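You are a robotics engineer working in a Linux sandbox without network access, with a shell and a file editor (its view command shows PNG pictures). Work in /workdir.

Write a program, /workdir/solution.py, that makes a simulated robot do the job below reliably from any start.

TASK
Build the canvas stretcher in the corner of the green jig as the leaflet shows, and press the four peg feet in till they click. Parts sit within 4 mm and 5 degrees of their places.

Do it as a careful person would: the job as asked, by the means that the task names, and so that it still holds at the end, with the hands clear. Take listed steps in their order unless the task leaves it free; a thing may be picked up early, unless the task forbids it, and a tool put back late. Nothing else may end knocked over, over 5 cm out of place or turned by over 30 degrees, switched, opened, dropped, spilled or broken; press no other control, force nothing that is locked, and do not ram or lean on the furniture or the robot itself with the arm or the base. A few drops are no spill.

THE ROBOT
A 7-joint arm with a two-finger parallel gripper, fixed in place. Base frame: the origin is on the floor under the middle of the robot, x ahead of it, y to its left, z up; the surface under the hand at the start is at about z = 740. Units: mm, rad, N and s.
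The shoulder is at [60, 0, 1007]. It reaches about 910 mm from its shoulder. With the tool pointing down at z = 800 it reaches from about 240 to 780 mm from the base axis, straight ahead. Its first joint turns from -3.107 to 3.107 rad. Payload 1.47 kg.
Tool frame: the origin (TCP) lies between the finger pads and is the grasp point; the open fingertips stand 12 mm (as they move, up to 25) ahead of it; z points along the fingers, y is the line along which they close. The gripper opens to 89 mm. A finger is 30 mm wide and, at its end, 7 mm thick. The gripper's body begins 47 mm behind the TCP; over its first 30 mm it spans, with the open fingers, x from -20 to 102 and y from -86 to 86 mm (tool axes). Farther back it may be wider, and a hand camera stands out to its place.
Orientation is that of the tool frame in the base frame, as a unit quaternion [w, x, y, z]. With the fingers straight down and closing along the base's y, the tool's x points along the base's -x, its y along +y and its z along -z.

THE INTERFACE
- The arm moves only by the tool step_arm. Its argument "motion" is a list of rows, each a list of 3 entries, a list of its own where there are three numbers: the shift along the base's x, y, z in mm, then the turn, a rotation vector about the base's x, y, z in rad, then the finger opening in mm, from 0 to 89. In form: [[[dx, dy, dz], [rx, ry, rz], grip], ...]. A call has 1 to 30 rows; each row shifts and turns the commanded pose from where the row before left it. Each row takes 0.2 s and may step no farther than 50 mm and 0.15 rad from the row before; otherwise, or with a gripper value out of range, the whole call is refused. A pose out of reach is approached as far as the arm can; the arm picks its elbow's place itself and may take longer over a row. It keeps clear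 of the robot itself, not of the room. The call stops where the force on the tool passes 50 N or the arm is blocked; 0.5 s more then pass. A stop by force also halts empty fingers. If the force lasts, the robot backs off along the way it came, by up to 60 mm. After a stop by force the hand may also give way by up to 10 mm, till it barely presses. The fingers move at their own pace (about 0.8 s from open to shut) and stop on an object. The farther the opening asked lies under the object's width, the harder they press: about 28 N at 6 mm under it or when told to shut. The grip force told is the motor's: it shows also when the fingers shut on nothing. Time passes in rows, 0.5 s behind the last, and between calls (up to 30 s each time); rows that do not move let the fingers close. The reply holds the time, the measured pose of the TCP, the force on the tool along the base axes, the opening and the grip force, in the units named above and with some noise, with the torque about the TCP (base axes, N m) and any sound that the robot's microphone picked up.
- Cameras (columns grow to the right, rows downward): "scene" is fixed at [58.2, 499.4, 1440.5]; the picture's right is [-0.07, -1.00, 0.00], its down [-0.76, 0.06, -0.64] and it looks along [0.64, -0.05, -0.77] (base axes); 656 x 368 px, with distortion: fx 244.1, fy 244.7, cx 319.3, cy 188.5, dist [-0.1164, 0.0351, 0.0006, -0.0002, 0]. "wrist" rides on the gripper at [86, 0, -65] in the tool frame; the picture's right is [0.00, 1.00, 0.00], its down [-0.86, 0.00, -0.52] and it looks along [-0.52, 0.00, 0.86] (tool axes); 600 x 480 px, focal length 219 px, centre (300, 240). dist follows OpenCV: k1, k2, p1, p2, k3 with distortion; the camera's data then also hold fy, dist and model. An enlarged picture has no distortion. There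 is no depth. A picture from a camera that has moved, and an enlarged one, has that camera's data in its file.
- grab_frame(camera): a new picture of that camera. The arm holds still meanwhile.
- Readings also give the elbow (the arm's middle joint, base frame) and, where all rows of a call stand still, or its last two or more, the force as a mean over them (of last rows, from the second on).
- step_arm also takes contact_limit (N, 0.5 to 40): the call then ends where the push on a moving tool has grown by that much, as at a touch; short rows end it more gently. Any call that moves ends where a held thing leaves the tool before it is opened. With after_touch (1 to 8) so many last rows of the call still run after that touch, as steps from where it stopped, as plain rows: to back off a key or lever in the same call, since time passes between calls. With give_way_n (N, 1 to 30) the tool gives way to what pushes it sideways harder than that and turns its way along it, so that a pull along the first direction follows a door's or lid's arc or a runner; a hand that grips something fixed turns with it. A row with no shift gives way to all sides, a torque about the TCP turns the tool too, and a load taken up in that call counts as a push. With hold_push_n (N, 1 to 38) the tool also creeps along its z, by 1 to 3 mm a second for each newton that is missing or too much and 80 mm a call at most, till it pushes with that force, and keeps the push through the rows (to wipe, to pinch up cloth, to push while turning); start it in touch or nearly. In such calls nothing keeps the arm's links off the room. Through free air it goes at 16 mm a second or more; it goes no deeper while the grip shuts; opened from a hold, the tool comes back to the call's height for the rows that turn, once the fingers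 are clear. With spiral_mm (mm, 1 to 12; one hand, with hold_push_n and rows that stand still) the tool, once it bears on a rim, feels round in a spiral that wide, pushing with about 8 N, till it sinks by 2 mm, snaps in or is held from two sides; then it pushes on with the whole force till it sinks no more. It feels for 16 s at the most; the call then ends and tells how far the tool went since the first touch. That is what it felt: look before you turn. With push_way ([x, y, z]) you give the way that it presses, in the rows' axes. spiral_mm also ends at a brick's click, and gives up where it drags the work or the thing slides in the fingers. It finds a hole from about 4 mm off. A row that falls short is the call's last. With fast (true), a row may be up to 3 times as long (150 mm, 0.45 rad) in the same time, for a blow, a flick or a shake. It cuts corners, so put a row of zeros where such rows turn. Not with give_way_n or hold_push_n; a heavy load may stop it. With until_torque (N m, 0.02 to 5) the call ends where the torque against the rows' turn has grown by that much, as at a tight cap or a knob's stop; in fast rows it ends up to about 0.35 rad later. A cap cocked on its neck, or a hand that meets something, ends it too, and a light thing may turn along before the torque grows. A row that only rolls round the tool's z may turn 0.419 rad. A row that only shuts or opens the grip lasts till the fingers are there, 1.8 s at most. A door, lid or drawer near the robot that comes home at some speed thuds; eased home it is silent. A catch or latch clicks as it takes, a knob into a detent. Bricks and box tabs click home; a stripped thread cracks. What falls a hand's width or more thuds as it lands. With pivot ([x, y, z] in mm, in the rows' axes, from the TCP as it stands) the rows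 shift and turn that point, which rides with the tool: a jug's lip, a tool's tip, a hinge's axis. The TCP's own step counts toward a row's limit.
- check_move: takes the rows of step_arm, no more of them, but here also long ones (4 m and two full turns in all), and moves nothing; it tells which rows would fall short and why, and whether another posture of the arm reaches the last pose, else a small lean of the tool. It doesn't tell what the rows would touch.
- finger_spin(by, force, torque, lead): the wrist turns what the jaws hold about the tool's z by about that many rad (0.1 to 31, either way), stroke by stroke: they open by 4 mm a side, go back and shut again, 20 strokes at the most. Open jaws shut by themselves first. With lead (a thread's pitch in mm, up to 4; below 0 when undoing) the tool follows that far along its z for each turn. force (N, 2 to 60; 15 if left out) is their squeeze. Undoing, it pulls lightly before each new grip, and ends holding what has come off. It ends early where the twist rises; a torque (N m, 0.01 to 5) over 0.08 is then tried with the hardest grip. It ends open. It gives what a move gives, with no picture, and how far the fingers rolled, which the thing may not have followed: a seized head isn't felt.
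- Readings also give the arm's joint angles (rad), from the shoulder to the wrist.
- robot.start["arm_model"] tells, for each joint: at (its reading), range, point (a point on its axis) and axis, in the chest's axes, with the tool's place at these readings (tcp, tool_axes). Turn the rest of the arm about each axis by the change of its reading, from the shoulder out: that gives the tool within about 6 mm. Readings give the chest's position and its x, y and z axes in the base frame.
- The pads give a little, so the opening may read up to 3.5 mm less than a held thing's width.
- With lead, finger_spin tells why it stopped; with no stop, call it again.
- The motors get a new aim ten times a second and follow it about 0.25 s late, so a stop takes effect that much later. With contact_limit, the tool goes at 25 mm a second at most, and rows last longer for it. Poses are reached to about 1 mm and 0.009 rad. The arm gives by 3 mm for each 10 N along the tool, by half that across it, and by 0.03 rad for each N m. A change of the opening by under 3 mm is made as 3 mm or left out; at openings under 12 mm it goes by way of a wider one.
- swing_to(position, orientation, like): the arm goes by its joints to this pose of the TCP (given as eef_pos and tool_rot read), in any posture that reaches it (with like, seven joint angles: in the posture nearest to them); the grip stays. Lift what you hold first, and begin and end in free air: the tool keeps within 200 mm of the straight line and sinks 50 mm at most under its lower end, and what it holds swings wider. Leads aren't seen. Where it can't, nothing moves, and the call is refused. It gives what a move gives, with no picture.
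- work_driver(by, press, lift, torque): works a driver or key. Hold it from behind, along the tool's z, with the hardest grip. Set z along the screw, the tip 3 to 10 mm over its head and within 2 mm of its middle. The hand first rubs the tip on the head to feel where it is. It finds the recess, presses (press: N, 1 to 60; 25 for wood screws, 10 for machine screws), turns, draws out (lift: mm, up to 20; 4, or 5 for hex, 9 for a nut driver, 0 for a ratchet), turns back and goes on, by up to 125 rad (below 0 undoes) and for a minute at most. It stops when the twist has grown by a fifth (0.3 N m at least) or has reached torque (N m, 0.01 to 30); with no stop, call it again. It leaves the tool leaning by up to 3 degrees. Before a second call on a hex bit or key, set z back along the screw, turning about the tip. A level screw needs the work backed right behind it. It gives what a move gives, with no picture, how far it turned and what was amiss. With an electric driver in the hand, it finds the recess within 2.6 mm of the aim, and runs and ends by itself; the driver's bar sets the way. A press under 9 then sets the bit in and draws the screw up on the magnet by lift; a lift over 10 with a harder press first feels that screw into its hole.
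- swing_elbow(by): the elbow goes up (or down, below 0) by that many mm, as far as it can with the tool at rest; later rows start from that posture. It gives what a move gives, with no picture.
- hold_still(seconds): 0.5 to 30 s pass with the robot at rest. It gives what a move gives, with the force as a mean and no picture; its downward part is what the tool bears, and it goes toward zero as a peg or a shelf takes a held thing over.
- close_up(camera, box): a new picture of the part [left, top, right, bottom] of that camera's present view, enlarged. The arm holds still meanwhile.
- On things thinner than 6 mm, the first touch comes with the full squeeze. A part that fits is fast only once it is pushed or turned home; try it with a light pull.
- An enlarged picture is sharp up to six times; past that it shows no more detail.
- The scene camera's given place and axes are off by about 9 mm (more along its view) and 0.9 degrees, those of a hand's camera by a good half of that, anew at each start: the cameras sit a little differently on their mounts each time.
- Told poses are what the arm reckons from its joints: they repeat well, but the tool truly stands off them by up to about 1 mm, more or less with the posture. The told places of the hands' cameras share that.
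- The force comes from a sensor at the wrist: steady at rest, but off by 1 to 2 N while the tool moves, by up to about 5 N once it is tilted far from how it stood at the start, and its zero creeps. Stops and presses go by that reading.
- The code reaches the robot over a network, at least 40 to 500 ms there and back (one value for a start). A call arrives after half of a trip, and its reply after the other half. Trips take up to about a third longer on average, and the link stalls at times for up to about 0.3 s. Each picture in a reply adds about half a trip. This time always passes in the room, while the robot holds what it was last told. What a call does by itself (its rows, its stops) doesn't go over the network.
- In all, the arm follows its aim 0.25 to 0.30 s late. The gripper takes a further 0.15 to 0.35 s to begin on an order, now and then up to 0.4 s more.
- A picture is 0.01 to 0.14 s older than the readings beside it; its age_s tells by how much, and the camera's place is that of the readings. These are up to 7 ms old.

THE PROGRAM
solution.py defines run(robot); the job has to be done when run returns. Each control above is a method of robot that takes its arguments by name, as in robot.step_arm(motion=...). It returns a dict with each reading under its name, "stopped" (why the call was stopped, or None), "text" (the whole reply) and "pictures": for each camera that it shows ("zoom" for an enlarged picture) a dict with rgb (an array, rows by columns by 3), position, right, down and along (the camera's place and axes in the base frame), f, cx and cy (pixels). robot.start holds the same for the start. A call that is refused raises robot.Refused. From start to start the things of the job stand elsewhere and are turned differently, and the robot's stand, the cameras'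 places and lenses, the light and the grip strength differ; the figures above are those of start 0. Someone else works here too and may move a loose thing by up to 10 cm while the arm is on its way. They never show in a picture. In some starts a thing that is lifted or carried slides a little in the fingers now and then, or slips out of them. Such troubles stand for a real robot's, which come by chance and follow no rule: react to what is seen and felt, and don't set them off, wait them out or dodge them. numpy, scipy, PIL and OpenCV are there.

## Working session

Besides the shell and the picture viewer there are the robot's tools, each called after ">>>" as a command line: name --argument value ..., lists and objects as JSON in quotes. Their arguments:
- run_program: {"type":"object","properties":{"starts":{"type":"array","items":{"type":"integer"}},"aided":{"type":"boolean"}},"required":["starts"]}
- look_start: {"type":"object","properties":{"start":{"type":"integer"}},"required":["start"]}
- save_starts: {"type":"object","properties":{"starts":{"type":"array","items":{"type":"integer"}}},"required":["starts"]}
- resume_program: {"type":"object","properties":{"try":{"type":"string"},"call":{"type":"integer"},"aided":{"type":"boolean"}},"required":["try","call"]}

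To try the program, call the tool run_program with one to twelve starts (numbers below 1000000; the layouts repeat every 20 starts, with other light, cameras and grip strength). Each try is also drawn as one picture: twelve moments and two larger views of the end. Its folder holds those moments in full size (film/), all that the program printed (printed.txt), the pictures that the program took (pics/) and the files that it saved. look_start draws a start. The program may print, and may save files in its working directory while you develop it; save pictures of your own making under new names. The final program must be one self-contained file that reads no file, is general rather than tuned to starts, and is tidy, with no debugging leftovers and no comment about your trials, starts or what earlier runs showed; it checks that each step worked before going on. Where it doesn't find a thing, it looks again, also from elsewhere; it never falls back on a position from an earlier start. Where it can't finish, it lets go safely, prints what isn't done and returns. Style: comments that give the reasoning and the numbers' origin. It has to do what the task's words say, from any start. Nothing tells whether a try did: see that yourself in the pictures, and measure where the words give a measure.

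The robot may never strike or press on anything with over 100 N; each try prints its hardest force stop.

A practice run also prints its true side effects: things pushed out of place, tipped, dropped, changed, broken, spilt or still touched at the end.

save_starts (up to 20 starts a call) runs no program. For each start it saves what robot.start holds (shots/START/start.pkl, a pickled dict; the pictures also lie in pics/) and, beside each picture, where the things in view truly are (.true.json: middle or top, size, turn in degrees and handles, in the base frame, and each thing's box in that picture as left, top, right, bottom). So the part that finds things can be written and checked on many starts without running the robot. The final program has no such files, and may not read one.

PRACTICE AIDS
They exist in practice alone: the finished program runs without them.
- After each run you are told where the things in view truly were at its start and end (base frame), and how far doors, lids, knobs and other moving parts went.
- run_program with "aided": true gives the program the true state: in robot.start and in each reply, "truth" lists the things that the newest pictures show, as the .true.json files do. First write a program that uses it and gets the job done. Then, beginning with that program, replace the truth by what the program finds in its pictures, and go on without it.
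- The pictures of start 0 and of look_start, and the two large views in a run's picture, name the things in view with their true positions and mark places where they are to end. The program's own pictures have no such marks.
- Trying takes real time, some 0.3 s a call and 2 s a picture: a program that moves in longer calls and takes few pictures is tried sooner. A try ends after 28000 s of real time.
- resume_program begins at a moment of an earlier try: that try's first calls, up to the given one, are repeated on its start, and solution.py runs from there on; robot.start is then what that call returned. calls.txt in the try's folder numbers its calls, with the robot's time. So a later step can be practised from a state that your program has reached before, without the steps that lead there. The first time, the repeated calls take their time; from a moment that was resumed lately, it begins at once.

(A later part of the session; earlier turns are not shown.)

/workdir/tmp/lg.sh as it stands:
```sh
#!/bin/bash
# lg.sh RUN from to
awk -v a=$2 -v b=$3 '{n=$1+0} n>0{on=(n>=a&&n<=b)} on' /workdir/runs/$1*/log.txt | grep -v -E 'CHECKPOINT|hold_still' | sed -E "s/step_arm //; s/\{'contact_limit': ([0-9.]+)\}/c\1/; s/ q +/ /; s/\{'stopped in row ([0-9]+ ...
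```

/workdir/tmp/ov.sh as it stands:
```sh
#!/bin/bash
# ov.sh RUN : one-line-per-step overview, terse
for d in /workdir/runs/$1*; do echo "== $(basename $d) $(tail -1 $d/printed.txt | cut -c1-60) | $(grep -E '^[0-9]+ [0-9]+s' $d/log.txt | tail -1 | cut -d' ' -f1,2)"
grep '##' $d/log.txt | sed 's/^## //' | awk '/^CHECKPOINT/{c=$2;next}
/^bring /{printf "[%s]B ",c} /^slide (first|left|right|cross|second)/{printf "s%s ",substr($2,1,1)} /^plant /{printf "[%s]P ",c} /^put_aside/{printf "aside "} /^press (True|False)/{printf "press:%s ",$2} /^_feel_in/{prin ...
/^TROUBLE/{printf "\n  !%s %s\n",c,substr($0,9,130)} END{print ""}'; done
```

```bash
cd /workdir && tmp/lg.sh 032_start47 137 217 150 | cut -c1-135 | grep -v -E "close_up|swing_to"
```

```text
## slide left short bar
139 n5 d[ 28.9 113.4 -145.6] w0.17 g58 -> [429.8, 24.2, 839.6] F [0.1, 0.3, 0.0] w 58.1 [-0.250,-0.119,0.318,2.574,0.063,0.682,0.019] 
140 n4 d[ -5. 0. -14.] g58 -> [424.7, 23.7, 826.2] F [0.0, 0.0, -0.1] w 58.1 [-0.250,-0.099,0.318,2.604,0.058,0.634,0.023] 
141 n4 d[ 0.2 -0.3 -3. ] g58 -> [425.2, 22.9, 823.2] F [0.0, 0.2, -0.1] w 58.1 [-0.251,-0.091,0.319,2.608,0.040,0.618,0.037] 
142 n10 d[ 0. 0. -28.] g58 c4.0 -> [424.9, 23.0, 794.4] F [-0.1, 0.0, -0.2] w 58.1 [-0.255,-0.002,0.319,2.625,-0.009,0.517,0.075] 
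143 n4 d[ 2.5 -0. 0. ] g58 -> [427.6, 23.4, 795.0] F [-0.1, 0.1, -0.1] w 58.1 [-0.255,0.003,0.319,2.616,-0.012,0.518,0.077] 
144 n3 d[2.5 0. 0.3] w0.01 g58 -> [429.8, 23.4, 795.0] F [0.0, 0.2, -0.1] w 58.1 [-0.257,0.012,0.318,2.604,-0.002,0.525,0.073] 
145 n1 d[0. 0. 0.] g0 -> [429.8, 23.4, 795.0] F [0.2, 0.3, 0.0] w 34.0 [-0.257,0.012,0.318,2.604,-0.002,0.525,0.073] 
146 n4 d[ 3. -0. 0.3] g0 c3.0 -> [429.9, 23.4, 795.0] F [-0.1, 0.0, -0.1] w 34.0 [-0.257,0.012,0.316,2.604,-0.003,0.525,0.073] r3 TOUCH
147 n1 d[0. 0. 0.] g58 -> [430.0, 23.4, 795.1] F [0.0, 0.1, -0.1] w 58.1 [-0.257,0.012,0.316,2.604,-0.002,0.525,0.073] 
148 n3 d[ 0. 0. 45.] g58 -> [429.8, 23.7, 839.9] F [0.0, 0.1, -0.1] w 58.1 [-0.244,-0.120,0.311,2.576,0.063,0.681,0.026] 
150 n5 d[ -28.9 -113. 145.6] w0.17 g58 -> [401.3, -90.5, 986.4] F [-0.1, -0.4, 0.5] w 58.1 [-0.330,-0.543,0.037,2.531,0.086,0.995,-0.32
## check_frame *0.4,0.4,-0.3,-0.4 | 0.8,-0.8,-44.1,-44.1 jig [454.1 -90. ] -90.07 
## slide bias 0.14 0.00 
## slide left short bar
154 n5 d[ 29.1 113.1 -145.6] w0.17 g58 -> [429.9, 21.9, 840.7] F [-0.1, 0.1, -0.1] w 58.1 [-0.230,-0.120,0.291,2.573,0.059,0.688,0.019]
155 n4 d[ -5. 0. -14.] g58 -> [425.1, 22.5, 826.4] F [-0.2, 0.1, 0.0] w 58.1 [-0.229,-0.096,0.293,2.599,0.052,0.639,0.026] 
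156 n4 d[-0. 1. -3.] w0.01 g58 -> [424.9, 23.1, 823.2] F [-0.2, 0.2, 0.0] w 58.1 [-0.229,-0.091,0.297,2.608,0.038,0.620,0.035] 
157 n10 d[ 0. 0. -28.] g58 c4.0 -> [424.6, 23.8, 794.6] F [0.0, 0.0, -0.1] w 58.1 [-0.230,-0.002,0.298,2.623,-0.007,0.520,0.070] 
158 n4 d[ 2.5 -0. 0. ] g58 -> [427.4, 24.3, 795.5] F [-0.1, 0.1, 0.0] w 58.1 [-0.230,0.003,0.297,2.615,-0.010,0.522,0.073] 
159 n3 d[ 2.5 -0.8 -0.2] w0.01 g58 -> [429.3, 22.6, 794.4] F [-0.2, 0.0, -0.1] w 58.1 [-0.234,0.014,0.293,2.604,-0.002,0.525,0.066] 
160 n1 d[0. 0. 0.] g0 -> [429.3, 22.7, 794.5] F [-0.5, 0.3, 1.0] w 34.0 [-0.234,0.014,0.293,2.606,-0.002,0.525,0.066] 
161 n4 d[ 3. -0. -0.2] g0 c3.0 -> [432.4, 23.4, 794.2] F [-0.4, -0.2, 0.5] w 34.0 [-0.234,0.023,0.293,2.594,-0.007,0.527,0.072] 
162 n5 d[4. 0.1 0. ] w0.01 g0 c3.0 -> [436.8, 22.5, 794.5] F [-0.1, 0.1, -0.1] w 34.0 [-0.234,0.035,0.291,2.580,-0.014,0.531,0.066] 
163 n19 d[33.6 -0. 0. ] g0 c3.0 -> [449.2, 23.0, 794.4] F [-0.2, 0.2, 0.0] w 34.0 [-0.234,0.072,0.286,2.534,-0.033,0.541,0.079] r9 TOUC
164 n1 d[0. 0. 0.] g58 -> [449.1, 23.1, 794.4] F [-0.1, 0.2, 0.0] w 58.1 [-0.230,0.070,0.286,2.538,-0.047,0.536,0.094] 
165 n3 d[ 0. 0. 45.] g58 -> [448.8, 23.7, 839.3] F [-0.3, 0.2, -0.1] w 58.1 [-0.225,-0.058,0.288,2.513,0.019,0.682,0.045] 
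167 n5 d[ -48.5 -113.4 145.8] w0.17 g58 -> [400.2, -91.1, 985.6] F [-0.4, 0.3, 0.2] w 58.1 [-0.316,-0.553,0.024,2.541,0.075,0.984,-0.33
## check_frame *0.6,0.6,-0.3,-0.4 | 0.0,0.7,-24.7,-24.7 jig [454.3 -90.1] -90.09 
## slide bias -0.11 0.06 
## slide left short bar
171 n5 d[ 49. 113.4 -145.6] w0.17 g58 -> [449.1, 22.0, 839.4] F [-0.1, 0.0, 0.2] w 58.1 [-0.218,-0.058,0.276,2.513,0.023,0.681,0.044] 
172 n4 d[ -5. 0. -14.] g58 -> [444.1, 22.4, 826.1] F [-0.1, 0.1, 0.0] w 58.1 [-0.216,-0.037,0.276,2.539,0.014,0.634,0.051] 
173 n4 d[ 0.6 1.1 -3. ] g58 -> [445.2, 23.7, 822.6] F [-0.1, -0.1, 0.1] w 58.1 [-0.216,-0.023,0.276,2.536,0.021,0.628,0.037] 
174 n10 d[ 0. 0. -28.] g58 c4.0 -> [444.8, 24.2, 794.8] F [0.0, 0.0, 0.0] w 58.1 [-0.215,0.058,0.272,2.552,-0.017,0.536,0.066] 
175 n4 d[ 2.5 -0. 0. ] g58 -> [446.7, 24.5, 794.8] F [-0.2, -0.1, -0.1] w 58.1 [-0.213,0.063,0.271,2.545,-0.021,0.538,0.070] 
176 n3 d[ 2.5 -1. 0.5] w0.01 g58 -> [449.8, 23.0, 795.7] F [-0.1, 0.0, 0.0] w 58.1 [-0.211,0.070,0.267,2.531,-0.047,0.548,0.099] 
177 n1 d[0. 0. 0.] g0 -> [449.6, 23.1, 795.6] F [-0.3, 0.0, 0.0] w 34.0 [-0.209,0.070,0.267,2.531,-0.045,0.548,0.098] 
178 n4 d[ 3. -0. 0.9] g0 c3.0 -> [452.1, 23.1, 795.4] F [-0.1, 0.0, 0.1] w 34.0 [-0.209,0.077,0.267,2.524,-0.049,0.550,0.101] r4 TOUCH
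179 n1 d[0. 0. 0.] g58 -> [452.1, 23.1, 795.4] F [-0.2, 0.1, -0.1] w 58.1 [-0.209,0.077,0.267,2.524,-0.049,0.550,0.099] 
180 n3 d[ 0. 0. 45.] g58 -> [452.1, 23.3, 841.4] F [0.0, 0.1, 0.2] w 58.1 [-0.208,-0.049,0.269,2.494,0.012,0.696,0.054] 
182 n5 d[ -51. -113.5 144.9] w0.17 g58 -> [400.5, -90.2, 986.0] F [-0.2, 0.1, -0.2] w 58.1 [-0.298,-0.550,0.012,2.538,0.063,0.988,-0.31
## check_frame *0.6,0.6,-0.4,-0.4 | 0.1,0.1,-22.8,-22.8 jig [454.3 -90.1] -90.08 
## slide bias 0.17 -0.03 
## slide left short bar
186 n5 d[ 50.6 113.1 -145.6] w0.17 g58 -> [451.3, 23.1, 840.2] F [-0.4, 0.0, -0.2] w 58.1 [-0.199,-0.049,0.262,2.499,0.012,0.691,0.056]
187 n4 d[ -5. 0. -14.] g58 -> [445.9, 22.4, 826.5] F [-0.1, 0.0, -0.1] w 58.1 [-0.199,-0.030,0.260,2.531,0.007,0.641,0.059] 
188 n4 d[ 0.7 0.6 -3. ] w0.01 g58 -> [447.8, 23.2, 823.0] F [-0.2, 0.0, 0.0] w 58.1 [-0.199,-0.017,0.260,2.527,0.000,0.632,0.066] 
189 n10 d[ 0. 0. -28.] g58 c4.0 -> [447.0, 23.4, 794.9] F [-0.2, 0.1, -0.1] w 58.1 [-0.197,0.063,0.255,2.543,-0.038,0.539,0.096] 
190 n4 d[ 2.5 -0. 0. ] g58 -> [449.4, 24.0, 795.0] F [-0.2, 0.0, 0.1] w 58.1 [-0.195,0.068,0.255,2.536,-0.042,0.541,0.099] 
191 n3 d[ 2.5 -1. 0.3] w0.01 g58 -> [451.5, 22.8, 795.0] F [-0.1, 0.0, 0.0] w 58.1 [-0.201,0.077,0.255,2.524,-0.030,0.548,0.075] 
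192 n1 d[0. 0. 0.] g0 -> [451.6, 22.8, 795.2] F [0.1, 0.0, 0.0] w 34.0 [-0.201,0.077,0.255,2.524,-0.030,0.550,0.073] 
193 n4 d[ 3. -0. 0.5] g0 c3.0 -> [454.7, 22.2, 795.2] F [-0.4, 0.3, 0.0] w 34.0 [-0.201,0.086,0.253,2.513,-0.033,0.552,0.073] 
194 n5 d[4. 0.8 0. ] w0.01 g0 c3.0 -> [456.8, 23.6, 795.1] F [-0.1, 0.3, 0.1] w 34.0 [-0.199,0.089,0.253,2.508,-0.038,0.548,0.082] r4 T
195 n1 d[0. 0. 0.] g58 -> [456.8, 23.6, 795.1] F [-0.3, 0.0, 0.2] w 58.1 [-0.197,0.089,0.251,2.508,-0.038,0.548,0.091] 
196 n3 d[ 0. 0. 45.] g58 -> [457.1, 23.5, 840.5] F [0.3, -0.1, -0.2] w 58.1 [-0.195,-0.033,0.255,2.482,0.016,0.689,0.049] 
198 n5 d[ -56.1 -113. 145.1] w0.18 g58 -> [400.4, -89.8, 985.4] F [0.0, -0.1, 0.0] w 58.1 [-0.288,-0.555,-0.002,2.543,0.066,0.981,-0.31
## check_frame *0.8,0.8,-0.3,-0.8 | -0.0,-1.1,-17.4,-17.4 jig [454.2 -90. ] -90.08 
## slide bias -0.01 0.67 
## slide left short bar
202 n5 d[ 55.6 113.4 -145.6] w0.17 g58 -> [456.4, 22.5, 841.0] F [-0.2, 0.0, 0.2] w 58.1 [-0.187,-0.038,0.244,2.487,0.016,0.686,0.038] 
203 n4 d[ -5. 0. -14.] g58 -> [451.9, 23.6, 826.2] F [-0.2, 0.0, 0.2] w 58.1 [-0.185,-0.014,0.244,2.513,0.007,0.639,0.047] 
204 n4 d[-0.4 -0.5 -3. ] w0.01 g58 -> [451.4, 23.3, 823.2] F [-0.1, 0.0, 0.1] w 58.1 [-0.185,-0.003,0.244,2.510,-0.003,0.637,0.049] 
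205 n10 d[ 0. 0. -28.] g58 c4.0 -> [451.6, 23.3, 795.3] F [-0.1, 0.0, 0.3] w 58.1 [-0.183,0.075,0.239,2.525,-0.040,0.546,0.075] 
206 n4 d[ 2.5 -0. 0. ] g58 -> [454.1, 23.1, 795.4] F [-0.1, 0.0, 0.1] w 58.1 [-0.182,0.082,0.239,2.517,-0.042,0.548,0.077] 
207 n3 d[ 2.5 -0. -0.1] g58 -> [456.3, 23.3, 795.4] F [-0.1, 0.1, 0.0] w 58.1 [-0.183,0.084,0.239,2.515,-0.037,0.539,0.070] 
208 n1 d[0. 0. 0.] g0 -> [456.2, 23.3, 795.5] F [-0.2, -0.1, 0.1] w 34.0 [-0.183,0.084,0.239,2.515,-0.037,0.541,0.070] 
209 n4 d[ 3. -0. 0.8] g0 c3.0 -> [459.2, 23.3, 795.8] F [-0.2, -0.3, 0.0] w 34.0 [-0.183,0.091,0.237,2.505,-0.040,0.546,0.073] 
210 n5 d[ 4. -0.2 0. ] g0 c3.0 -> [463.5, 23.2, 795.8] F [-0.5, -0.3, 0.0] w 34.0 [-0.183,0.106,0.236,2.482,-0.040,0.560,0.072] 
211 n4 d[ 6.9 -0. 0. ] g0 c3.0 -> [470.0, 23.3, 795.8] F [-0.3, 0.0, 0.0] w 34.0 [-0.182,0.124,0.234,2.457,-0.047,0.565,0.077] 
212 n15 d[ 6. -0. 0.] g0 c3.0 -> [474.3, 23.3, 795.9] F [-0.6, 0.0, -0.1] w 34.0 [-0.182,0.136,0.232,2.442,-0.051,0.571,0.079] r15 TOUC
213 n1 d[0. 0. 0.] g58 -> [474.3, 23.3, 795.9] F [-0.2, 0.2, 0.0] w 58.1 [-0.182,0.136,0.232,2.442,-0.051,0.571,0.079] 
214 n3 d[ 0. 0. 45.] g58 -> [474.5, 23.6, 841.7] F [-0.4, 0.1, 0.0] w 58.1 [-0.183,0.023,0.239,2.414,-0.002,0.709,0.044] 
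216 n5 d[ -73.5 -114. 144.8] w0.17 g58 -> [400.0, -91.0, 986.3] F [-0.4, -0.2, 0.1] w 58.1 [-0.286,-0.548,-0.005,2.534,0.061,0.993,-0.3
## check_frame *0.8,0.8,-0.3,-0.4 | -1.6,0.8,-0.2,-0.1 jig [454.3 -90. ] -90.09 
## slide bias 0.20 -0.07 
```

```bash
cd /workdir && cat parts/3_things.py
```

```text
# ---------------------------------------------------------------------------------------------
# The things of the job. Sizes were measured in enlarged, rectified pictures.
# ---------------------------------------------------------------------------------------------

TABLE_GUESS = 740.0     # as specified; a touch on the jig tells the true height

# The jig's frame lies in the middle of its plate's top: x along the long fence, away from the
# corner, and y towards the long fence. "Left" is the short fence's side, "far" the long fence's.
PLATE, FENCE = 20.0, 8.0
JIG_PLATE = (-150, 150, -140, 140, -PLATE, 0)
JIG_FENCES = [(-150, 150, 122, 140, 0, FENCE), (-150, -132, 41, 122, 0, FENCE)]
BOARD, RACK = 6.0, 19.0     # tops of the blue boards and of the brown peg rack, over the table
RACK_WIDTH = 26.0
LEAFLET_WIDTH, LEAFLET_HEIGHT, LEAFLET_LEAN = 420.0, 297.0, 27 * DEG     # an A3 sheet on a stand

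JIG_COLOUR = np.array([85.0, 120.0, 103.0])     # the plate's red, green and blue under a plain light

# Colour weights that fall from inside to outside across each sort of edge.
WOOD_EDGE, GREEN_EDGE = np.array([0.9, 0.3, -0.2]), np.array([-1.0, 1.0, 0.0])
FENCE_ON_TABLE = np.array([0.2, -1.0, -0.2])


class Edges:
    """Points on the edges of a model, each with the way along its edge and the way out."""

    def __init__(self, *rows):
        self.rows = np.concatenate(rows)
        self.points, self.along, self.out, self.colour = self.rows[:, :12].reshape(-1, 4, 3).transpose(1, 0, 2)
        self.group = self.rows[:, 12].astype(int)

    def only(self, keep):
        return Edges(self.rows[keep])


def edge(start, end, out, colour, group, spacing=4.0):
    """Rows for Edges along a line. The last 2 mm are left out: corners are blurred round."""
    start, end = np.array(start, float), np.array(end, float)
    along = unit(end - start)
    places = np.linspace(2, length(end - start) - 2, max(int(length(end - start) / spacing), 4))
    return np.array([[*(start + place * along), *along, *out, *colour, group] for place in places])


def rim(middle, radius, group):
    """Rows for Edges round a hole in a face that looks along z."""
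    ways = [rot(angle * Z) @ X for angle in np.arange(0, 360, 20) * DEG]
    return np.array([[*(middle + radius * way), *np.cross(Z, way), *-way, *WOOD_EDGE, group] for way in ways])


def jig_edges(inset=0.6):
    """The jig's top edges that stand out against the table. They are rounded, so they look set in."""
    x, y, plate, fence = JIG_PLATE[1] - inset, JIG_PLATE[3] - inset, -inset, FENCE - inset
    return Edges(edge((-x, -y, plate), (x, -y, plate), -Y, GREEN_EDGE, 0, 6),
                 edge((x, -y, plate), (x, 115, plate), X, GREEN_EDGE, 1, 6),
                 edge((-x, -y, plate), (-x, 33, plate), -X, GREEN_EDGE, 2, 6),
                 edge((-x, y, fence), (x, y, fence), Y, FENCE_ON_TABLE, 3, 6),
                 edge((-x, 41, fence), (-x, y, fence), -X, FENCE_ON_TABLE, 4, 6))


JIG_EDGES = jig_edges()

THICK, HOLE_RADIUS = 18.0, 3.35


class BarKind:
    """A sort of bar. Its frame: x along it, y across it, z out of its broad face."""

    def __init__(self, name, overall, body, width, hole=None):
        self.name, self.width, self.hole = name, width, hole
        self.half, self.half_body = overall / 2, body / 2
        self.spans = [(-self.half_body, self.half_body, -width / 2, width / 2, -THICK / 2, THICK / 2)]
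        if body < overall:      # the tenons are a third as thick as the bar
            self.spans.append((-self.half, self.half, -width / 2, width / 2, -3, 3))
        self.hole_height = self.spans[-1][5]
        self.flat, self.on_edge = self._edges(Y, Z), self._edges(Z, Y)

    def _edges(self, across, up):
        """The outline of the face that is up. Groups: 0 and 1 the sides, 2 and 3 the ends, 4 and 5 the holes."""
        body, tenon = np.array(self.spans[0][1::2]), np.array(self.spans[-1][1::2])
        rows = []
        for group, side in enumerate((-1, 1)):
            rim_of_body = body * (side * across + up)
            rows.append(edge(rim_of_body - body * X, rim_of_body + body * X, side * across, WOOD_EDGE, group))
            # Tenons taper over their last 5 mm, by 2 mm on each face.
            end = side * tenon * X + (tenon - 2 * (len(self.spans) - 1)) * up
            half_end = np.maximum(tenon - 1, 3) * across
            rows.append(edge(end - half_end, end + half_end, side * X, WOOD_EDGE, 2 + group, 2.5))
            if self.half - self.half_body > 20:
                rim_of_tenon = tenon * (side * across + up)
                rows += [edge(rim_of_tenon + way * (self.half_body + 3) * X, rim_of_tenon + way * (self.half - 4) * X,
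                              side * across, WOOD_EDGE, group) for way in (-1, 1)]
            if self.hole and up is Z:
                rows.append(rim(np.array([side * self.hole, 0, self.hole_height]), HOLE_RADIUS, 4 + group))
        return Edges(*rows)


LONG = BarKind("long bar", overall=254, body=254, width=34, hole=110)
SHORT = BarKind("short bar", overall=203, body=135.5, width=34, hole=85)
BRACE = BarKind("cross brace", overall=157, body=135.5, width=24)


class Bar:
    """A bar where it was last seen. Its z points up, or its y where it stands on its edge."""

    def __init__(self, kind, pose, on_edge=False):
        self.kind, self.pose, self.on_edge = kind, pose, on_edge
        self.name = kind.name
        self.edges = kind.on_edge if on_edge else kind.flat

    @property
    def up(self):
        return self.pose.y if self.on_edge else self.pose.z

    def boxes(self, pose=None):
        return boxes(pose or self.pose, self.kind.spans)

    def at_rest(self, pose):
        """Where it comes to lie when it is let go on a floor at a pose."""
        return level([*pose.p[:2], corners(self.boxes(pose))[:, 2].min() + THICK / 2], bearing(pose.x))

    def take_pose(self, pose):
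        """Takes a measured pose. A fit's roll is good to 5 degrees, so a smaller one is taken as none."""
        flat = along_axis(pose.p, pose.x).R @ rot(self.on_edge * np.pi / 2 * X)
        self.pose = Pose(pose.p, flat) if length(turn_between(flat, pose.R)) < 7 * DEG else pose


# A peg's frame: x from its head to its pin, the origin midway along its body. Rows: x, radius.
PEG_PROFILE = np.array([(-13.5, 8.4), (-12.9, 9.0), (-9.6, 9.0), (-6.4, 6.95), (5.7, 6.95), (9.0, 9.5), (13.5, 9.5),
                        (13.5, 2.95), (23.0, 2.95), (24.5, 1.6)])
PEG_HEAD, PEG_SEAT, PEG_POINT, PEG_RADIUS = -13.5, 13.5, 24.5, 9.5


def peg_arc(x, radius, degrees, colour, group):
    """Rows for Edges on a circle round a peg; the angles count from its z."""
    ways = [rot(angle * DEG * X) @ Z for angle in degrees]
    return np.array([[*(x * X + radius * way), *np.cross(X, way), *way, *colour, group] for way in ways])


# Between the pads a peg is seen from behind its head, with its z towards the camera. The head's
# rim is red; the flange lies in the pads' shade, so it is known by being darker than what is behind.
HELD_PEG_EDGES = Edges(peg_arc(-13.1, 8.95, range(75, 286, 6), (1.0, -1.4, 0.0), 0),
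                       peg_arc(PEG_SEAT, PEG_RADIUS, range(-48, 49, 4), (0.0, -1.0, 0.0), 1))


class Peg:
    """A peg foot where it was last seen."""

    name, up = "peg foot", Z

    def __init__(self, pose):
        self.pose = pose

    @property
    def on_head(self):
        return self.pose.x[2] > 0.8

    @property
    def slope(self):
        """The turn that takes it from lying level to how it lies."""
        return rot(-np.arcsin(np.clip(self.pose.x[2], -1, 1)) * Y)

    def at_rest(self, pose):
        """Where it comes to lie when it is let go on a floor at a pose."""
        return level([*pose.p[:2], corners(self.boxes(pose))[:, 2].min() + PEG_RADIUS], bearing(pose.x))

    def boxes(self, pose=None):
        return boxes(pose or self.pose, [(PEG_HEAD, PEG_SEAT, -9.5, 9.5, -9.5, 9.5), (PEG_SEAT, PEG_POINT, -3, 3, -3, 3)])

    def take_pose(self, pose):
        self.pose = pose


PART_COUNTS = {LONG.name: 2, SHORT.name: 2, BRACE.name: 1, Peg.name: 4}
```

```bash
cd /workdir && tmp/lg.sh 032_start42 138 154 150 | cut -c1-112 | grep -v -E "close_up|swing_to"; tmp/lg.sh 032_start42 226 242 150 | cut -c1-112 | grep -v -E "close_up|swing_to"; grep -E "^1(46|63|78|94) " runs/032_start47/log.txt | cut -c1-420; grep -E "^ *1(46|63|78|94)\b" runs/032_start47/calls.txt | cut -c1-400
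```

```text
## slide left short bar
140 n5 d[ -61.1 101.6 -145.6] w0.17 g58 -> [286.6, 462.7, 840.8] F [0.2, -0.3, -0.4] w 58.0 [0.890,0.318,0.237,2
141 n4 d[ -3.5 -3.5 -14. ] g58 -> [282.6, 459.8, 826.2] F [0.5, -0.2, -0.4] w 58.0 [0.894,0.330,0.236,2.061,-0.1
142 n4 d[-0.3 -0.3 -3. ] g58 -> [282.1, 459.8, 823.4] F [0.2, -0.2, -0.2] w 58.0 [0.897,0.337,0.234,2.061,-0.113
143 n10 d[ 0. 0. -28.] g58 c4.0 -> [282.5, 459.5, 794.7] F [0.1, 0.0, -0.3] w 58.0 [0.902,0.394,0.223,2.075,-0.1
144 n4 d[1.8 1.8 0. ] g58 -> [283.9, 460.8, 795.0] F [0.1, 0.0, -0.3] w 58.0 [0.902,0.398,0.223,2.068,-0.136,0.6
145 n3 d[1.6 1.9 0.2] g58 -> [285.2, 462.6, 795.0] F [0.2, -0.2, -0.4] w 58.0 [0.895,0.407,0.229,2.054,-0.127,0.
146 n1 d[0. 0. 0.] g0 -> [285.3, 462.5, 795.1] F [0.3, -0.5, -0.3] w 34.0 [0.894,0.405,0.229,2.056,-0.127,0.696,
147 n4 d[2.1 2.1 0.5] g0 c3.0 -> [287.3, 464.7, 795.4] F [0.9, -0.8, -0.2] w 34.0 [0.895,0.414,0.227,2.044,-0.12
148 n5 d[2.9 2.7 0. ] w0.01 g0 c3.0 -> [290.1, 467.7, 795.6] F [-0.1, -0.1, -0.3] w 34.0 [0.901,0.422,0.222,2.02
149 n19 d[23.7 23.8 0. ] g0 c3.0 -> [304.7, 482.1, 795.3] F [0.4, -1.7, 0.2] w 34.0 [0.902,0.476,0.215,1.941,-0.
150 n1 d[0. 0. 0.] g58 -> [304.4, 483.3, 795.3] F [0.1, -0.2, -0.3] w 58.0 [0.902,0.478,0.215,1.937,-0.147,0.744
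151 n3 d[ 0. 0. 45.] g58 -> [304.8, 483.0, 841.0] F [0.0, -0.2, -0.3] w 58.0 [0.888,0.396,0.232,1.913,-0.120,0.8
153 n5 d[ 41.5 -120.5 145. ] w0.17 g58 -> [345.1, 361.6, 985.0] F [0.6, -0.6, -0.5] w 58.0 [0.733,-0.166,0.171,2
## check_frame -0.4,-0.4,-0.6,-3.9 | 0.2,-3.7,-13.2,-13.2 jig [385.7 399.9] -44.96 
## slide bias -0.52 0.18 
## slide right short bar
228 n5 d[ 96. -53.5 -145.6] w0.17 g58 -> [442.8, 307.2, 839.4] F [0.3, -0.2, -0.2] w 58.0 [0.414,0.257,0.269,2.1
229 n4 d[ -3.5 -3.5 -14. ] g58 -> [439.5, 303.3, 826.0] F [0.3, 0.2, 0.0] w 58.0 [0.414,0.267,0.265,2.152,-0.099
230 n4 d[-0.7 0.8 -3. ] w0.01 g58 -> [438.6, 304.5, 823.0] F [0.3, 0.1, 0.0] w 58.0 [0.415,0.267,0.265,2.168,-0.
231 n10 d[ 0. 0. -28.] g58 c4.0 -> [439.0, 304.5, 794.5] F [0.2, -0.1, -0.4] w 58.0 [0.426,0.330,0.253,2.178,-0.
232 n4 d[1.8 1.8 0. ] g58 -> [440.2, 306.0, 794.8] F [0.4, 0.1, -0.3] w 58.0 [0.426,0.335,0.253,2.169,-0.133,0.6
233 n3 d[2. 1.5 0.4] w0.01 g58 -> [442.7, 307.8, 795.5] F [0.1, 0.1, -0.4] w 58.0 [0.433,0.344,0.250,2.152,-0.14
234 n1 d[0. 0. 0.] g0 -> [442.6, 307.8, 795.6] F [0.1, -0.4, 1.6] w 34.0 [0.433,0.342,0.250,2.152,-0.141,0.663,-
235 n4 d[2.1 2.1 1. ] g0 c3.0 -> [444.5, 309.9, 796.2] F [0.4, -0.3, -0.6] w 34.0 [0.435,0.349,0.248,2.140,-0.14
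236 n5 d[2.9 2.8 0. ] g0 c3.0 -> [447.7, 313.0, 795.9] F [0.3, -0.2, -0.7] w 34.0 [0.438,0.361,0.248,2.122,-0.14
237 n19 d[23.9 24. 0. ] g0 c3.0 -> [453.6, 319.1, 795.8] F [0.2, 0.1, -0.5] w 34.0 [0.438,0.382,0.248,2.091,-0.1
238 n1 d[0. 0. 0.] g58 -> [453.6, 319.1, 795.8] F [0.3, -0.2, -0.4] w 58.0 [0.438,0.382,0.248,2.091,-0.143,0.681
239 n3 d[ 0. 0. 45.] g58 -> [453.0, 319.3, 841.0] F [0.2, -0.4, -0.5] w 58.0 [0.424,0.291,0.269,2.068,-0.105,0.7
241 n5 d[-106.9 42.9 144.5] w0.17 g58 -> [346.4, 362.2, 986.4] F [0.4, -0.5, -0.5] w 58.0 [0.508,-0.178,0.382,2.
## check_frame -0.4,-0.4,-3.0,-0.6 | -0.4,2.3,-0.1,-0.1 | 0.2,2.3,-26.1,-26.1 jig [384.5 399.2] -44.88 
## slide bias -0.51 -0.05 
146 214s step_arm n4 d[ 3.  -0.   0.3] w0.00 g0 {'contact_limit': 3.0} -> [429.9, 23.4, 795.0] F [-0.1, 0.0, -0.1] w 34.0 q [-0.257,0.012,0.316,2.604,-0.003,0.525,0.073] {'stopped in row 3': "the force on the tool changed by as much as was asked; the commanded pose now lies on the row's line, as far along as the tool got"} TOUCH
163 239s step_arm n19 d[33.6 -0.   0. ] w0.00 g0 {'contact_limit': 3.0} -> [449.2, 23.0, 794.4] F [-0.2, 0.2, 0.0] w 34.0 q [-0.234,0.072,0.286,2.534,-0.033,0.541,0.079] {'stopped in row 9': "the force on the tool changed by as much as was asked; the commanded pose now lies on the row's line, as far along as the tool got"} TOUCH
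178 260s step_arm n4 d[ 3.  -0.   0.9] w0.00 g0 {'contact_limit': 3.0} -> [452.1, 23.1, 795.4] F [-0.1, 0.0, 0.1] w 34.0 q [-0.209,0.077,0.267,2.524,-0.049,0.550,0.101] {'stopped in row 4': "the force on the tool changed by as much as was asked; the commanded pose now lies on the row's line, as far along as the tool got"} TOUCH
194 280s step_arm n5 d[4.  0.8 0. ] w0.01 g0 {'contact_limit': 3.0} -> [456.8, 23.6, 795.1] F [-0.1, 0.3, 0.1] w 34.0 q [-0.199,0.089,0.253,2.508,-0.038,0.548,0.082] {'stopped in row 4': "the force on the tool changed by as much as was asked; the commanded pose now lies on the row's line, as far along as the tool got"} TOUCH
146 214.0 s step_arm
163 238.8 s step_arm
178 259.8 s step_arm
194 280.5 s step_arm
```

```bash
cd /workdir && for r in 024 026 027 030 032; do tmp/ov.sh $r | grep -v '^  !' | tr '\n' ' ' | sed 's/==/\n==/g' | sed -E 's/\[[0-9]+\]//g; s/P aside//g; s/P in:True press:True/P/g; s/calls [0-9]+ \| [0-9]+//' | cut -c1-170; done
```

```text
== 024_start21  927s B  B  B  B  B  B  B  B  B  B  B  B  B  B  B  B  B  B  B  B  B   
== 024_start22  968s B sf B sl sl B sr sr B sc sc B ss P sf sr ss  P sf  P ss P  
== 024_start23  882s B sf B sl sl B sr sr sr B  B sc sc B ss P P P P  
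== 024_start24  1204s B  B sf sf B sl sl B  B sr sr B sc sc B ss P ss  P sf sf ss P P ss  

== 026_start25  891s B sf B sl sl sl B sr sr sr B sc sc sc B ss sl sl ss P P  P P  
== 026_start26  1056s B sf B sl sl B sr sr sr B  B sc sc B ss  P  P P P  
== 026_start27  859s B sf B sl sl B  B sr sr sr B sc sc B ss ss P  P P P  
== 026_start28  1114s B sf B sl sl sl B sr sr B sc sc B ss   P P P    P                          P  
== 026_start29  909s B sf sf B  B sl sl B sr sr sr B sc sc sc B ss P P P P  
== 026_start30  1208s B sf B sl sl sl B sr sr sr B sc sc B ss P  P  P  P      sr sr P  

== 027_start31  1081s B sf sf B sl sl sl B sr sr B sc sc B ss P  P P P  P  
== 027_start32  1057s B sf B sl sl B sr sr B  B sc sc B ss  P  P P P  
== 027_start33  885s B sf B sl sl B sr sr sr B sc sc B ss  P  P P P sr sl sl  
== 027_start34  934s B sf sf B sl sl B sr sr B sc sc sc sr sr sc B ss P P P P  P  
== 027_start35  923s B sf B sl sl B sr sr sr sr B sc sc sc B ss P ss  P sl P P  
== 027_start36  1326s B sf B sl sl sl sl B sr sr B sc sc B ss P                         P                          P  P   P P  P  P P in:True                  

== 030_start37  1158s B sf B  B sl sl B sr sr B  B  B sc sc B ss P   P  P  P  P sl sl sr  
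== 030_start38  2006s B sf sf B sl sl B sr sr B sc sc B  B ss  P P  P P  sr sr sl sl sl sr sc ss P P  P  P  P  P  P  P  P  P  P  P  P  P  P  P  P  P  P   
== 030_start39  1016s B sf sf B sl sl sl B sr sr sr B sc sc B ss ss P   P P P in:True  press:True  
== 030_start40  981s B sf B sl sl sl B sr sr B sc sc B  B ss ss P  P  P P  P  
== 030_start41  1034s B sf B sl sl sl sl sf B sr sr B sc sc sc B ss sl sc sr P  P  P P  P  
== 030_start56  1087s B sf B sl sl B sr sr B sc sc B ss P  P  P sl sf sr sr P  

== 032_start42  972s B sf B sl sl sf sl B sr sr sf sf sl sr B sc sc B ss ss P  P P P  
== 032_start43  1062s B sf B sl sl B sr sr sr B sc sc sc sc B ss ss P P sr P  P P  
== 032_start44  928s B sf B sl sl B sr sr sr sr sr B sc sc B ss P  P   P P P sl  
== 032_start45  902s B sf B sl sl sl B  B sr sr B sc sc B ss P P  P P  
== 032_start46  1176s B sf B sl sl B sr sr sr B sc sc B ss  P  P  P P  P P  
== 032_start47  1005s B sf B sl sl sl sl sl sl sl B sr sr sr sr B sc sc B ss P sr  P P P  P  
```

```bash
cd /workdir && cat parts/1_geom.py parts/4_vision.py
```

```text
"""Build the canvas stretcher in the corner of the green jig and press its four peg feet in.

The leaflet's order is kept: a long bar into the corner, the two short bars, the cross brace,
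the second long bar, the pegs. Every part is found with the wrist camera by fitting a model of
it to the pictures, is looked at again just before it is gripped, and is measured once it has
been let go. Units are mm, rad and N.
"""
import itertools
from contextlib import suppress
from functools import partial

import cv2
import numpy as np
from scipy.ndimage import gaussian_filter1d, map_coordinates
from scipy.optimize import least_squares
from scipy.spatial.transform import Rotation

DEG = np.pi / 180
X, Y, Z = np.eye(3)


class Trouble(Exception):
    """A step did not work; the text says what was amiss."""


class NoWay(Trouble):
    """The arm found no way to where it was to go."""


# ---------------------------------------------------------------------------------------------
# Poses and boxes
# ---------------------------------------------------------------------------------------------

def rot(turn):
    return cv2.Rodrigues(np.asarray(turn, float))[0]


def turn_between(start, end):
    """The rotation vector, in the base's axes, that takes one orientation to another."""
    return Rotation.from_matrix(end @ start.T).as_rotvec()


def length(vector):
    return float(np.linalg.norm(vector))


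def unit(vectors):
    return vectors / np.maximum(np.linalg.norm(vectors, axis=-1, keepdims=True), 1e-9)


def wrap(angle):
    return (angle + np.pi) % (2 * np.pi) - np.pi


def bearing(vector):
    return float(np.arctan2(vector[1], vector[0]))


class Pose:
    """A frame: its origin p and its axes, the columns of R. Called on points, it maps them out."""

    def __init__(self, p, R=np.eye(3)):
        self.p, self.R = np.array(p, float), np.array(R, float)
        self.x, self.y, self.z = self.R.T

    def __call__(self, points):
        return np.asarray(points, float) @ self.R.T + self.p

    def __matmul__(self, other):
        return Pose(self(other.p), self.R @ other.R)

    def local(self, points):
        return (np.asarray(points, float) - self.p) @ self.R

    def inverse(self):
        return Pose(-self.p @ self.R, self.R.T)

    def moved(self, shift, turn=(0, 0, 0)):
        """Shifted, and turned about its own origin, along the base's axes."""
        return Pose(self.p + shift, rot(turn) @ self.R)

    def at_height(self, z):
        return Pose([self.p[0], self.p[1], z], self.R)

    def towards(self, other, share):
        return self.moved(share * (other.p - self.p), share * turn_between(self.R, other.R))


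def level(p, yaw=0.0):
    return Pose(p, rot(yaw * Z))


def along_axis(p, axis):
    """A frame whose x is the given axis and whose y is level."""
    x = unit(np.asarray(axis, float))
    y = unit(np.cross(Z, x)) if abs(x[2]) < 0.9999 else Y
    return Pose(p, np.column_stack([x, y, np.cross(x, y)]))


def boxes(pose, spans):
    """Boxes from spans (x0, x1, y0, y1, z0, z1) in a frame: rows of middle, 3 axes, half sizes."""
    spans = np.array(spans, float).reshape(-1, 3, 2)
    result = np.empty((len(spans), 5, 3))
    result[:, 0] = pose(spans.mean(2))
    result[:, 1:4] = pose.R.T
    result[:, 4] = np.abs(spans[:, :, 1] - spans[:, :, 0]) / 2
    return result


def joined(box_sets):
    return np.concatenate([np.empty((0, 5, 3)), *box_sets])


def corners(box_set):
    signs = np.array(list(itertools.product((-1, 1), repeat=3)))
    return (box_set[:, None, 0] + (signs * box_set[:, None, 4]) @ box_set[:, 1:4]).reshape(-1, 3)


def gap(first, second, most=60.0):
    """The least gap between two sets of boxes by separating axes; below 0 where they overlap."""
    apart = first[:, None, 0] - second[None, :, 0]
    outside = np.abs(np.einsum("nmk,mak->nma", apart, second[:, 1:4])) - second[:, 4]
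    i, j = np.nonzero(outside.max(2) - np.linalg.norm(first[:, 4], axis=1)[:, None] < most)
    if not len(i):
        return most
    a, b = first[i], second[j]
    across = np.cross(a[:, 1:4, None], b[:, None, 1:4]).reshape(-1, 9, 3)
    across[np.linalg.norm(across, axis=2) < 1e-4] = Z
    axes = np.concatenate([a[:, 1:4], b[:, 1:4], unit(across)], axis=1)
    free = np.abs(axes @ apart[i, j][:, :, None])
    for box in (a, b):
        free -= np.abs(axes @ box[:, 1:4].transpose(0, 2, 1)) @ box[:, 4, :, None]
    return min(most, float(free.max(1).min()))


def blocked(eye, points, box_set, grow=0.0):
    """Which points cannot be seen from the eye because a box is in the way."""
    hidden = np.zeros(len(points), bool)
    for box in box_set:
        start = box[1:4] @ (eye - box[0])
        way = (points - eye) @ box[1:4].T
        way[np.abs(way) < 1e-9] = 1e-9
        one, other = (-box[4] - grow - start) / way, (box[4] + grow - start) / way
        enter, leave = np.minimum(one, other).max(1), np.maximum(one, other).min(1)
        hidden |= (enter < leave) & (enter < 1) & (leave > 0)
    return hidden


def inside(points, box_set):
    offsets = np.einsum("nmk,mak->nma", points[:, None] - box_set[None, :, 0], box_set[:, 1:4])
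    return (np.abs(offsets) < box_set[:, 4]).all(2).any(1)


# ---------------------------------------------------------------------------------------------
# Pictures
# ---------------------------------------------------------------------------------------------

# Ways in which a pose may change, as rows of a shift and a turn along the base's axes.
ANY_WAY = np.eye(6)
LEVEL_WAYS = ANY_WAY[[0, 1, 5]]


def nudged(pose, ways, amounts):
    """A pose changed in these ways. Turns count in hundredths of a radian: a millimetre at a bar's end."""
    change = amounts @ ways
    return pose.moved(change[:3], change[3:] / 100)


class Shot:
    """A picture with its camera. The mount is the error of the camera's told place, in its own axes."""

    def __init__(self, picture, mount=np.zeros(6), hand=None, gains=np.ones(3)):
        self.rgb = (picture["rgb"] * gains).astype(np.float32)
        self.told = Pose(picture["position"], np.column_stack([picture[k] for k in ("right", "down", "along")]))
        self.focal = np.array([picture["f"], picture.get("fy", picture["f"])])
        self.centre = np.array([picture["cx"], picture["cy"]]) - 0.5    # pixels count from their middles
        self.radial = picture["dist"][:2] if "dist" in picture else None
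        self.hand = joined([]) if hand is None else hand
        self.remount(mount)

    def remount(self, mount):
        self.place(self.told @ nudged(Pose([0, 0, 0]), ANY_WAY, mount))

    def place(self, camera):
        self.camera, self.eye = camera, camera.p

    def project(self, points):
        local = self.camera.local(points)
        flat = local[..., :2] / np.maximum(local[..., 2:], 1.0)
        if self.radial is not None:
            square = np.minimum((flat ** 2).sum(-1, keepdims=True), 3.0)
            flat = flat * (1 + self.radial[0] * square + self.radial[1] * square ** 2)
        return flat * self.focal + self.centre

    def scale(self, points):
        """Pixels to the millimetre at these points."""
        return self.focal[0] / np.maximum(self.camera.local(points)[..., 2], 1.0)

    def rays(self, pixels):
        flat = (np.asarray(pixels, float) - self.centre) / self.focal
        return unit(np.concatenate([flat, np.ones_like(flat[..., :1])], -1)) @ self.camera.R.T

    def sample(self, pixels, image=None):
        """The picture, or a map of its size, at a grid of pixels."""
        pixels = np.clip(pixels, -9, 9999).astype(np.float32)
        return cv2.remap(self.rgb if image is None else image, pixels, None, cv2.INTER_LINEAR, borderMode=cv2.BORDER_REPLICATE)

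    def sees(self, points, border=3, grow=3.0):
        """Which points lie in the picture and not behind the hand."""
        pixels = self.project(points)
        within = ((pixels > border) & (pixels < np.array(self.rgb.shape[1::-1]) - 1 - border)).all(-1)
        return within & ~blocked(self.eye, points, self.hand, grow)


class Plan:
    """A picture redrawn as a map of a level plane: x runs along the columns, y along the rows."""

    def __init__(self, shot, frame, span, cell):
        self.shot, self.frame, self.cell, self.origin = shot, frame, cell, np.array([span[0], span[2]])
        grid = np.stack(np.meshgrid(np.arange((span[1] - span[0]) // cell), np.arange((span[3] - span[2]) // cell)), -1)
        points = self.place(grid)
        self.rgb = shot.sample(shot.project(points))
        # What the hand hides is worked out for every third cell only, to save time.
        seen = shot.sees(points[::3, ::3].reshape(-1, 3), grow=6.0).reshape(points[::3, ::3].shape[:2])
        self.seen = np.kron(seen, np.ones((3, 3), bool))[:grid.shape[0], :grid.shape[1]]

    def place(self, cells):
        flat = self.origin + np.asarray(cells, float) * self.cell
        return self.frame(np.concatenate([flat, np.zeros_like(flat[..., :1])], -1))


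def tints(rgb, blur=1.0):
    """Red over green, blue over green, and green, as logarithms: shade leaves the first two alone."""
    logs = np.log(cv2.GaussianBlur(rgb, (0, 0), blur) + 4)
    return np.stack([logs[..., 0] - logs[..., 1], logs[..., 2] - logs[..., 1], logs[..., 1]], -1)


def is_green(tint):
    """The jig's green. The sum of the two tints is the same under a warm or a cold light."""
    return (tint[..., 0] + tint[..., 1] < -0.33) & (tint[..., 0] < -0.08) & (tint[..., 2] > np.log(35))


def patches(mask, least, opening=3, closing=1):
    """The outlines of a mask's patches of at least so many cells, the largest first."""
    mask = cv2.morphologyEx(mask.astype(np.uint8), cv2.MORPH_OPEN, np.ones((opening, opening), np.uint8))
    mask = cv2.morphologyEx(mask, cv2.MORPH_CLOSE, np.ones((closing, closing), np.uint8))
    outlines = cv2.findContours(mask, cv2.RETR_EXTERNAL, cv2.CHAIN_APPROX_NONE)[0]
    return sorted((o[:, 0] for o in outlines if cv2.contourArea(o) >= least), key=cv2.contourArea, reverse=True)


def rectangle(points):
    """The least rectangle round level points: its frame and its half sizes."""
    middle, size, angle = cv2.minAreaRect(points[:, :2].astype(np.float32))
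    return level([*middle, points[0, 2]], angle * DEG), np.array(size) / 2


class Matches:
    """For each visible point of a model's edges, the picture's edge nearest across it."""

    def __init__(self, shot, edges, pose, reach, cover):
        points = pose(edges.points)
        visible = shot.sees(points, border=5) & ~blocked(shot.eye, points, cover, -0.3)
        self.shot, self.edges, points = shot, edges.only(visible), points[visible]
        self.pixels = shot.project(points)
        along = unit(shot.project(points + self.edges.along @ pose.R.T) - self.pixels)
        self.normals = along[:, ::-1] * [1, -1]
        outward = shot.project(points + self.edges.out @ pose.R.T) - self.pixels
        self.normals *= np.sign((self.normals * outward).sum(1))[:, None]
        self.scale = shot.scale(points)
        self.contrast = np.zeros(len(points))
        if len(points):
            self._search(along, reach)

    def _search(self, along, reach):
        # The reach covers 12 samples either way, half a pixel apart at the least.
        stride = np.maximum(reach * self.scale / 12, 0.5)[:, None]
        steps = np.arange(-18, 19)
        line = self.pixels[:, None] + (steps * stride)[..., None] * self.normals[:, None]
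        colours = sum(self.shot.sample(line + shift * along[:, None]) for shift in (-1.2, 0, 1.2)) / 3
        signal = (colours * self.edges.colour[:, None]).sum(2)
        sigma = max(1.0, 1.0 / np.median(stride))
        fall = -gaussian_filter1d(signal, sigma, axis=1, order=1) * sigma * 2.5
        fall /= gaussian_filter1d(colours.max(2), 3 * sigma, axis=1) + 25
        # Of several edges the nearer is preferred, and a strong one does not win by strength alone.
        peak = (fall >= np.roll(fall, 1, 1)) & (fall > np.roll(fall, -1, 1)) & (np.abs(steps) <= 14)
        best = np.argmax(peak * np.sqrt(np.clip(fall, 0, 0.3)) * np.exp(-(steps / 14.0) ** 2), axis=1).clip(1, 35)
        before, at, after = (fall[np.arange(len(fall)), best + k] for k in (-1, 0, 1))
        offset = steps[best] + np.clip(0.5 * (before - after) / np.minimum(before - 2 * at + after, -1e-9), -1, 1)
        self.pixels = self.pixels + offset[:, None] * stride * self.normals
        self.contrast = at * peak.any(1)

    def misses(self, pose):
        """How far, in mm, the model's edges lie off the matched ones."""
        return ((self.shot.project(pose(self.edges.points)) - self.pixels) * self.normals).sum(1) / self.scale

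    def weighted(self, pose):
        # Grain and the table's stripes give contrasts of about 0.03; real edges have 0.06 and more.
        return self.misses(pose) * np.clip((self.contrast - 0.03) / 0.08, 0, 1)


def fit_edges(shots, edges, pose, cover, ways=ANY_WAY, reaches=(7, 4, 2, 1.2)):
    """Pulls a model onto the pictures. cover(pose) gives the boxes that may hide its edges.

    Returns the pose, and for each group of edges in view the share of it that was found.
    """
    for reach in reaches:
        found = [Matches(shot, edges, pose, reach, cover(pose)) for shot in shots]

        def misses(amounts, found=found, pose=pose):
            trial = nudged(pose, ways, amounts)
            # The small last term keeps a way that the pictures say nothing about where it is.
            return np.concatenate([matches.weighted(trial) for matches in found] + [0.03 * amounts])

        best = least_squares(misses, np.zeros(len(ways)), loss="cauchy", f_scale=reach / 4, max_nfev=8, xtol=1e-3)
        pose = nudged(pose, ways, best.x)
    groups = np.concatenate([matches.edges.group for matches in found])
    good = np.concatenate([(np.abs(m.misses(pose)) < 0.8 + 0.9 / m.scale) & (m.contrast > 0.045) for m in found])
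    return pose, {g: float(good[groups == g].mean()) for g in np.unique(groups) if (groups == g).sum() >= 4}


def spot_jig(shots, top):
    """The frame and half sizes of the largest green patch within the arm's reach, or None."""
    plans = [Plan(shot, level([0, 0, top]), (-700, 1000, -1000, 1000), 3.0) for shot in shots]
    green = np.any([is_green(tints(plan.rgb)) & plan.seen for plan in plans], axis=0)
    found = patches(green, 300 * 280 / 3 / 3.0 ** 2, closing=17)    # a third of the plate will do; bars are bridged
    return rectangle(plans[0].place(found[0])) if found else None


def orient_jig(shot, patch):
    """The jig's rough pose from its green patch: the way round that puts the fences on brown."""
    tint = tints(shot.rgb)
    fences = np.array([[(x, 131.5, FENCE) for x in range(-140, 141, 20)] + [(-141.5, y, FENCE) for y in range(50, 121, 10)]])
    # The fence hides 17 mm of the plate's far side, so the patch lies 8.5 mm off the middle.
    trials = [patch @ level([0, 0, 0], quarter * np.pi / 2) @ level([0, 8.5, 0]) for quarter in range(4)]
    return max(trials, key=lambda pose: np.median(shot.sample(shot.project(pose(fences)), tint)[..., 0]))


def colour_gains(shots, jig):
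    """Gains that give the jig's plate a set colour, and with it all other things, whatever the light."""
    points = jig([(x, y, 0) for x in range(-120, 121, 20) for y in range(-120, 101, 20)])
    colours = [shot.sample(shot.project(points)[None])[0][shot.sees(points)] for shot in shots]
    return JIG_COLOUR / np.median(np.concatenate(colours), axis=0)


def calibrate(shots, jig, mount, reaches):
    """The camera's mount error and the jig's pose, from pictures of the jig taken all round.

    An error of the mount goes with the hand while the jig stays, which tells the two apart.
    """
    for reach in reaches:
        for shot in shots:
            shot.remount(mount)
        found = [Matches(shot, JIG_EDGES, jig, reach, joined([])) for shot in shots]

        def misses(values, found=found, jig=jig):
            for shot in shots:
                shot.remount(values[:6])
            trial = nudged(jig, LEVEL_WAYS, values[6:])
            return np.concatenate([matches.weighted(trial) for matches in found] + [0.02 * values])

        best = least_squares(misses, np.r_[mount, 0, 0, 0], loss="soft_l1", f_scale=reach / 6, max_nfev=10).x
        error = float(np.median(np.abs(misses(best))))
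        mount, jig = best[:6], nudged(jig, LEVEL_WAYS, best[6:])
    return mount, jig, error
```

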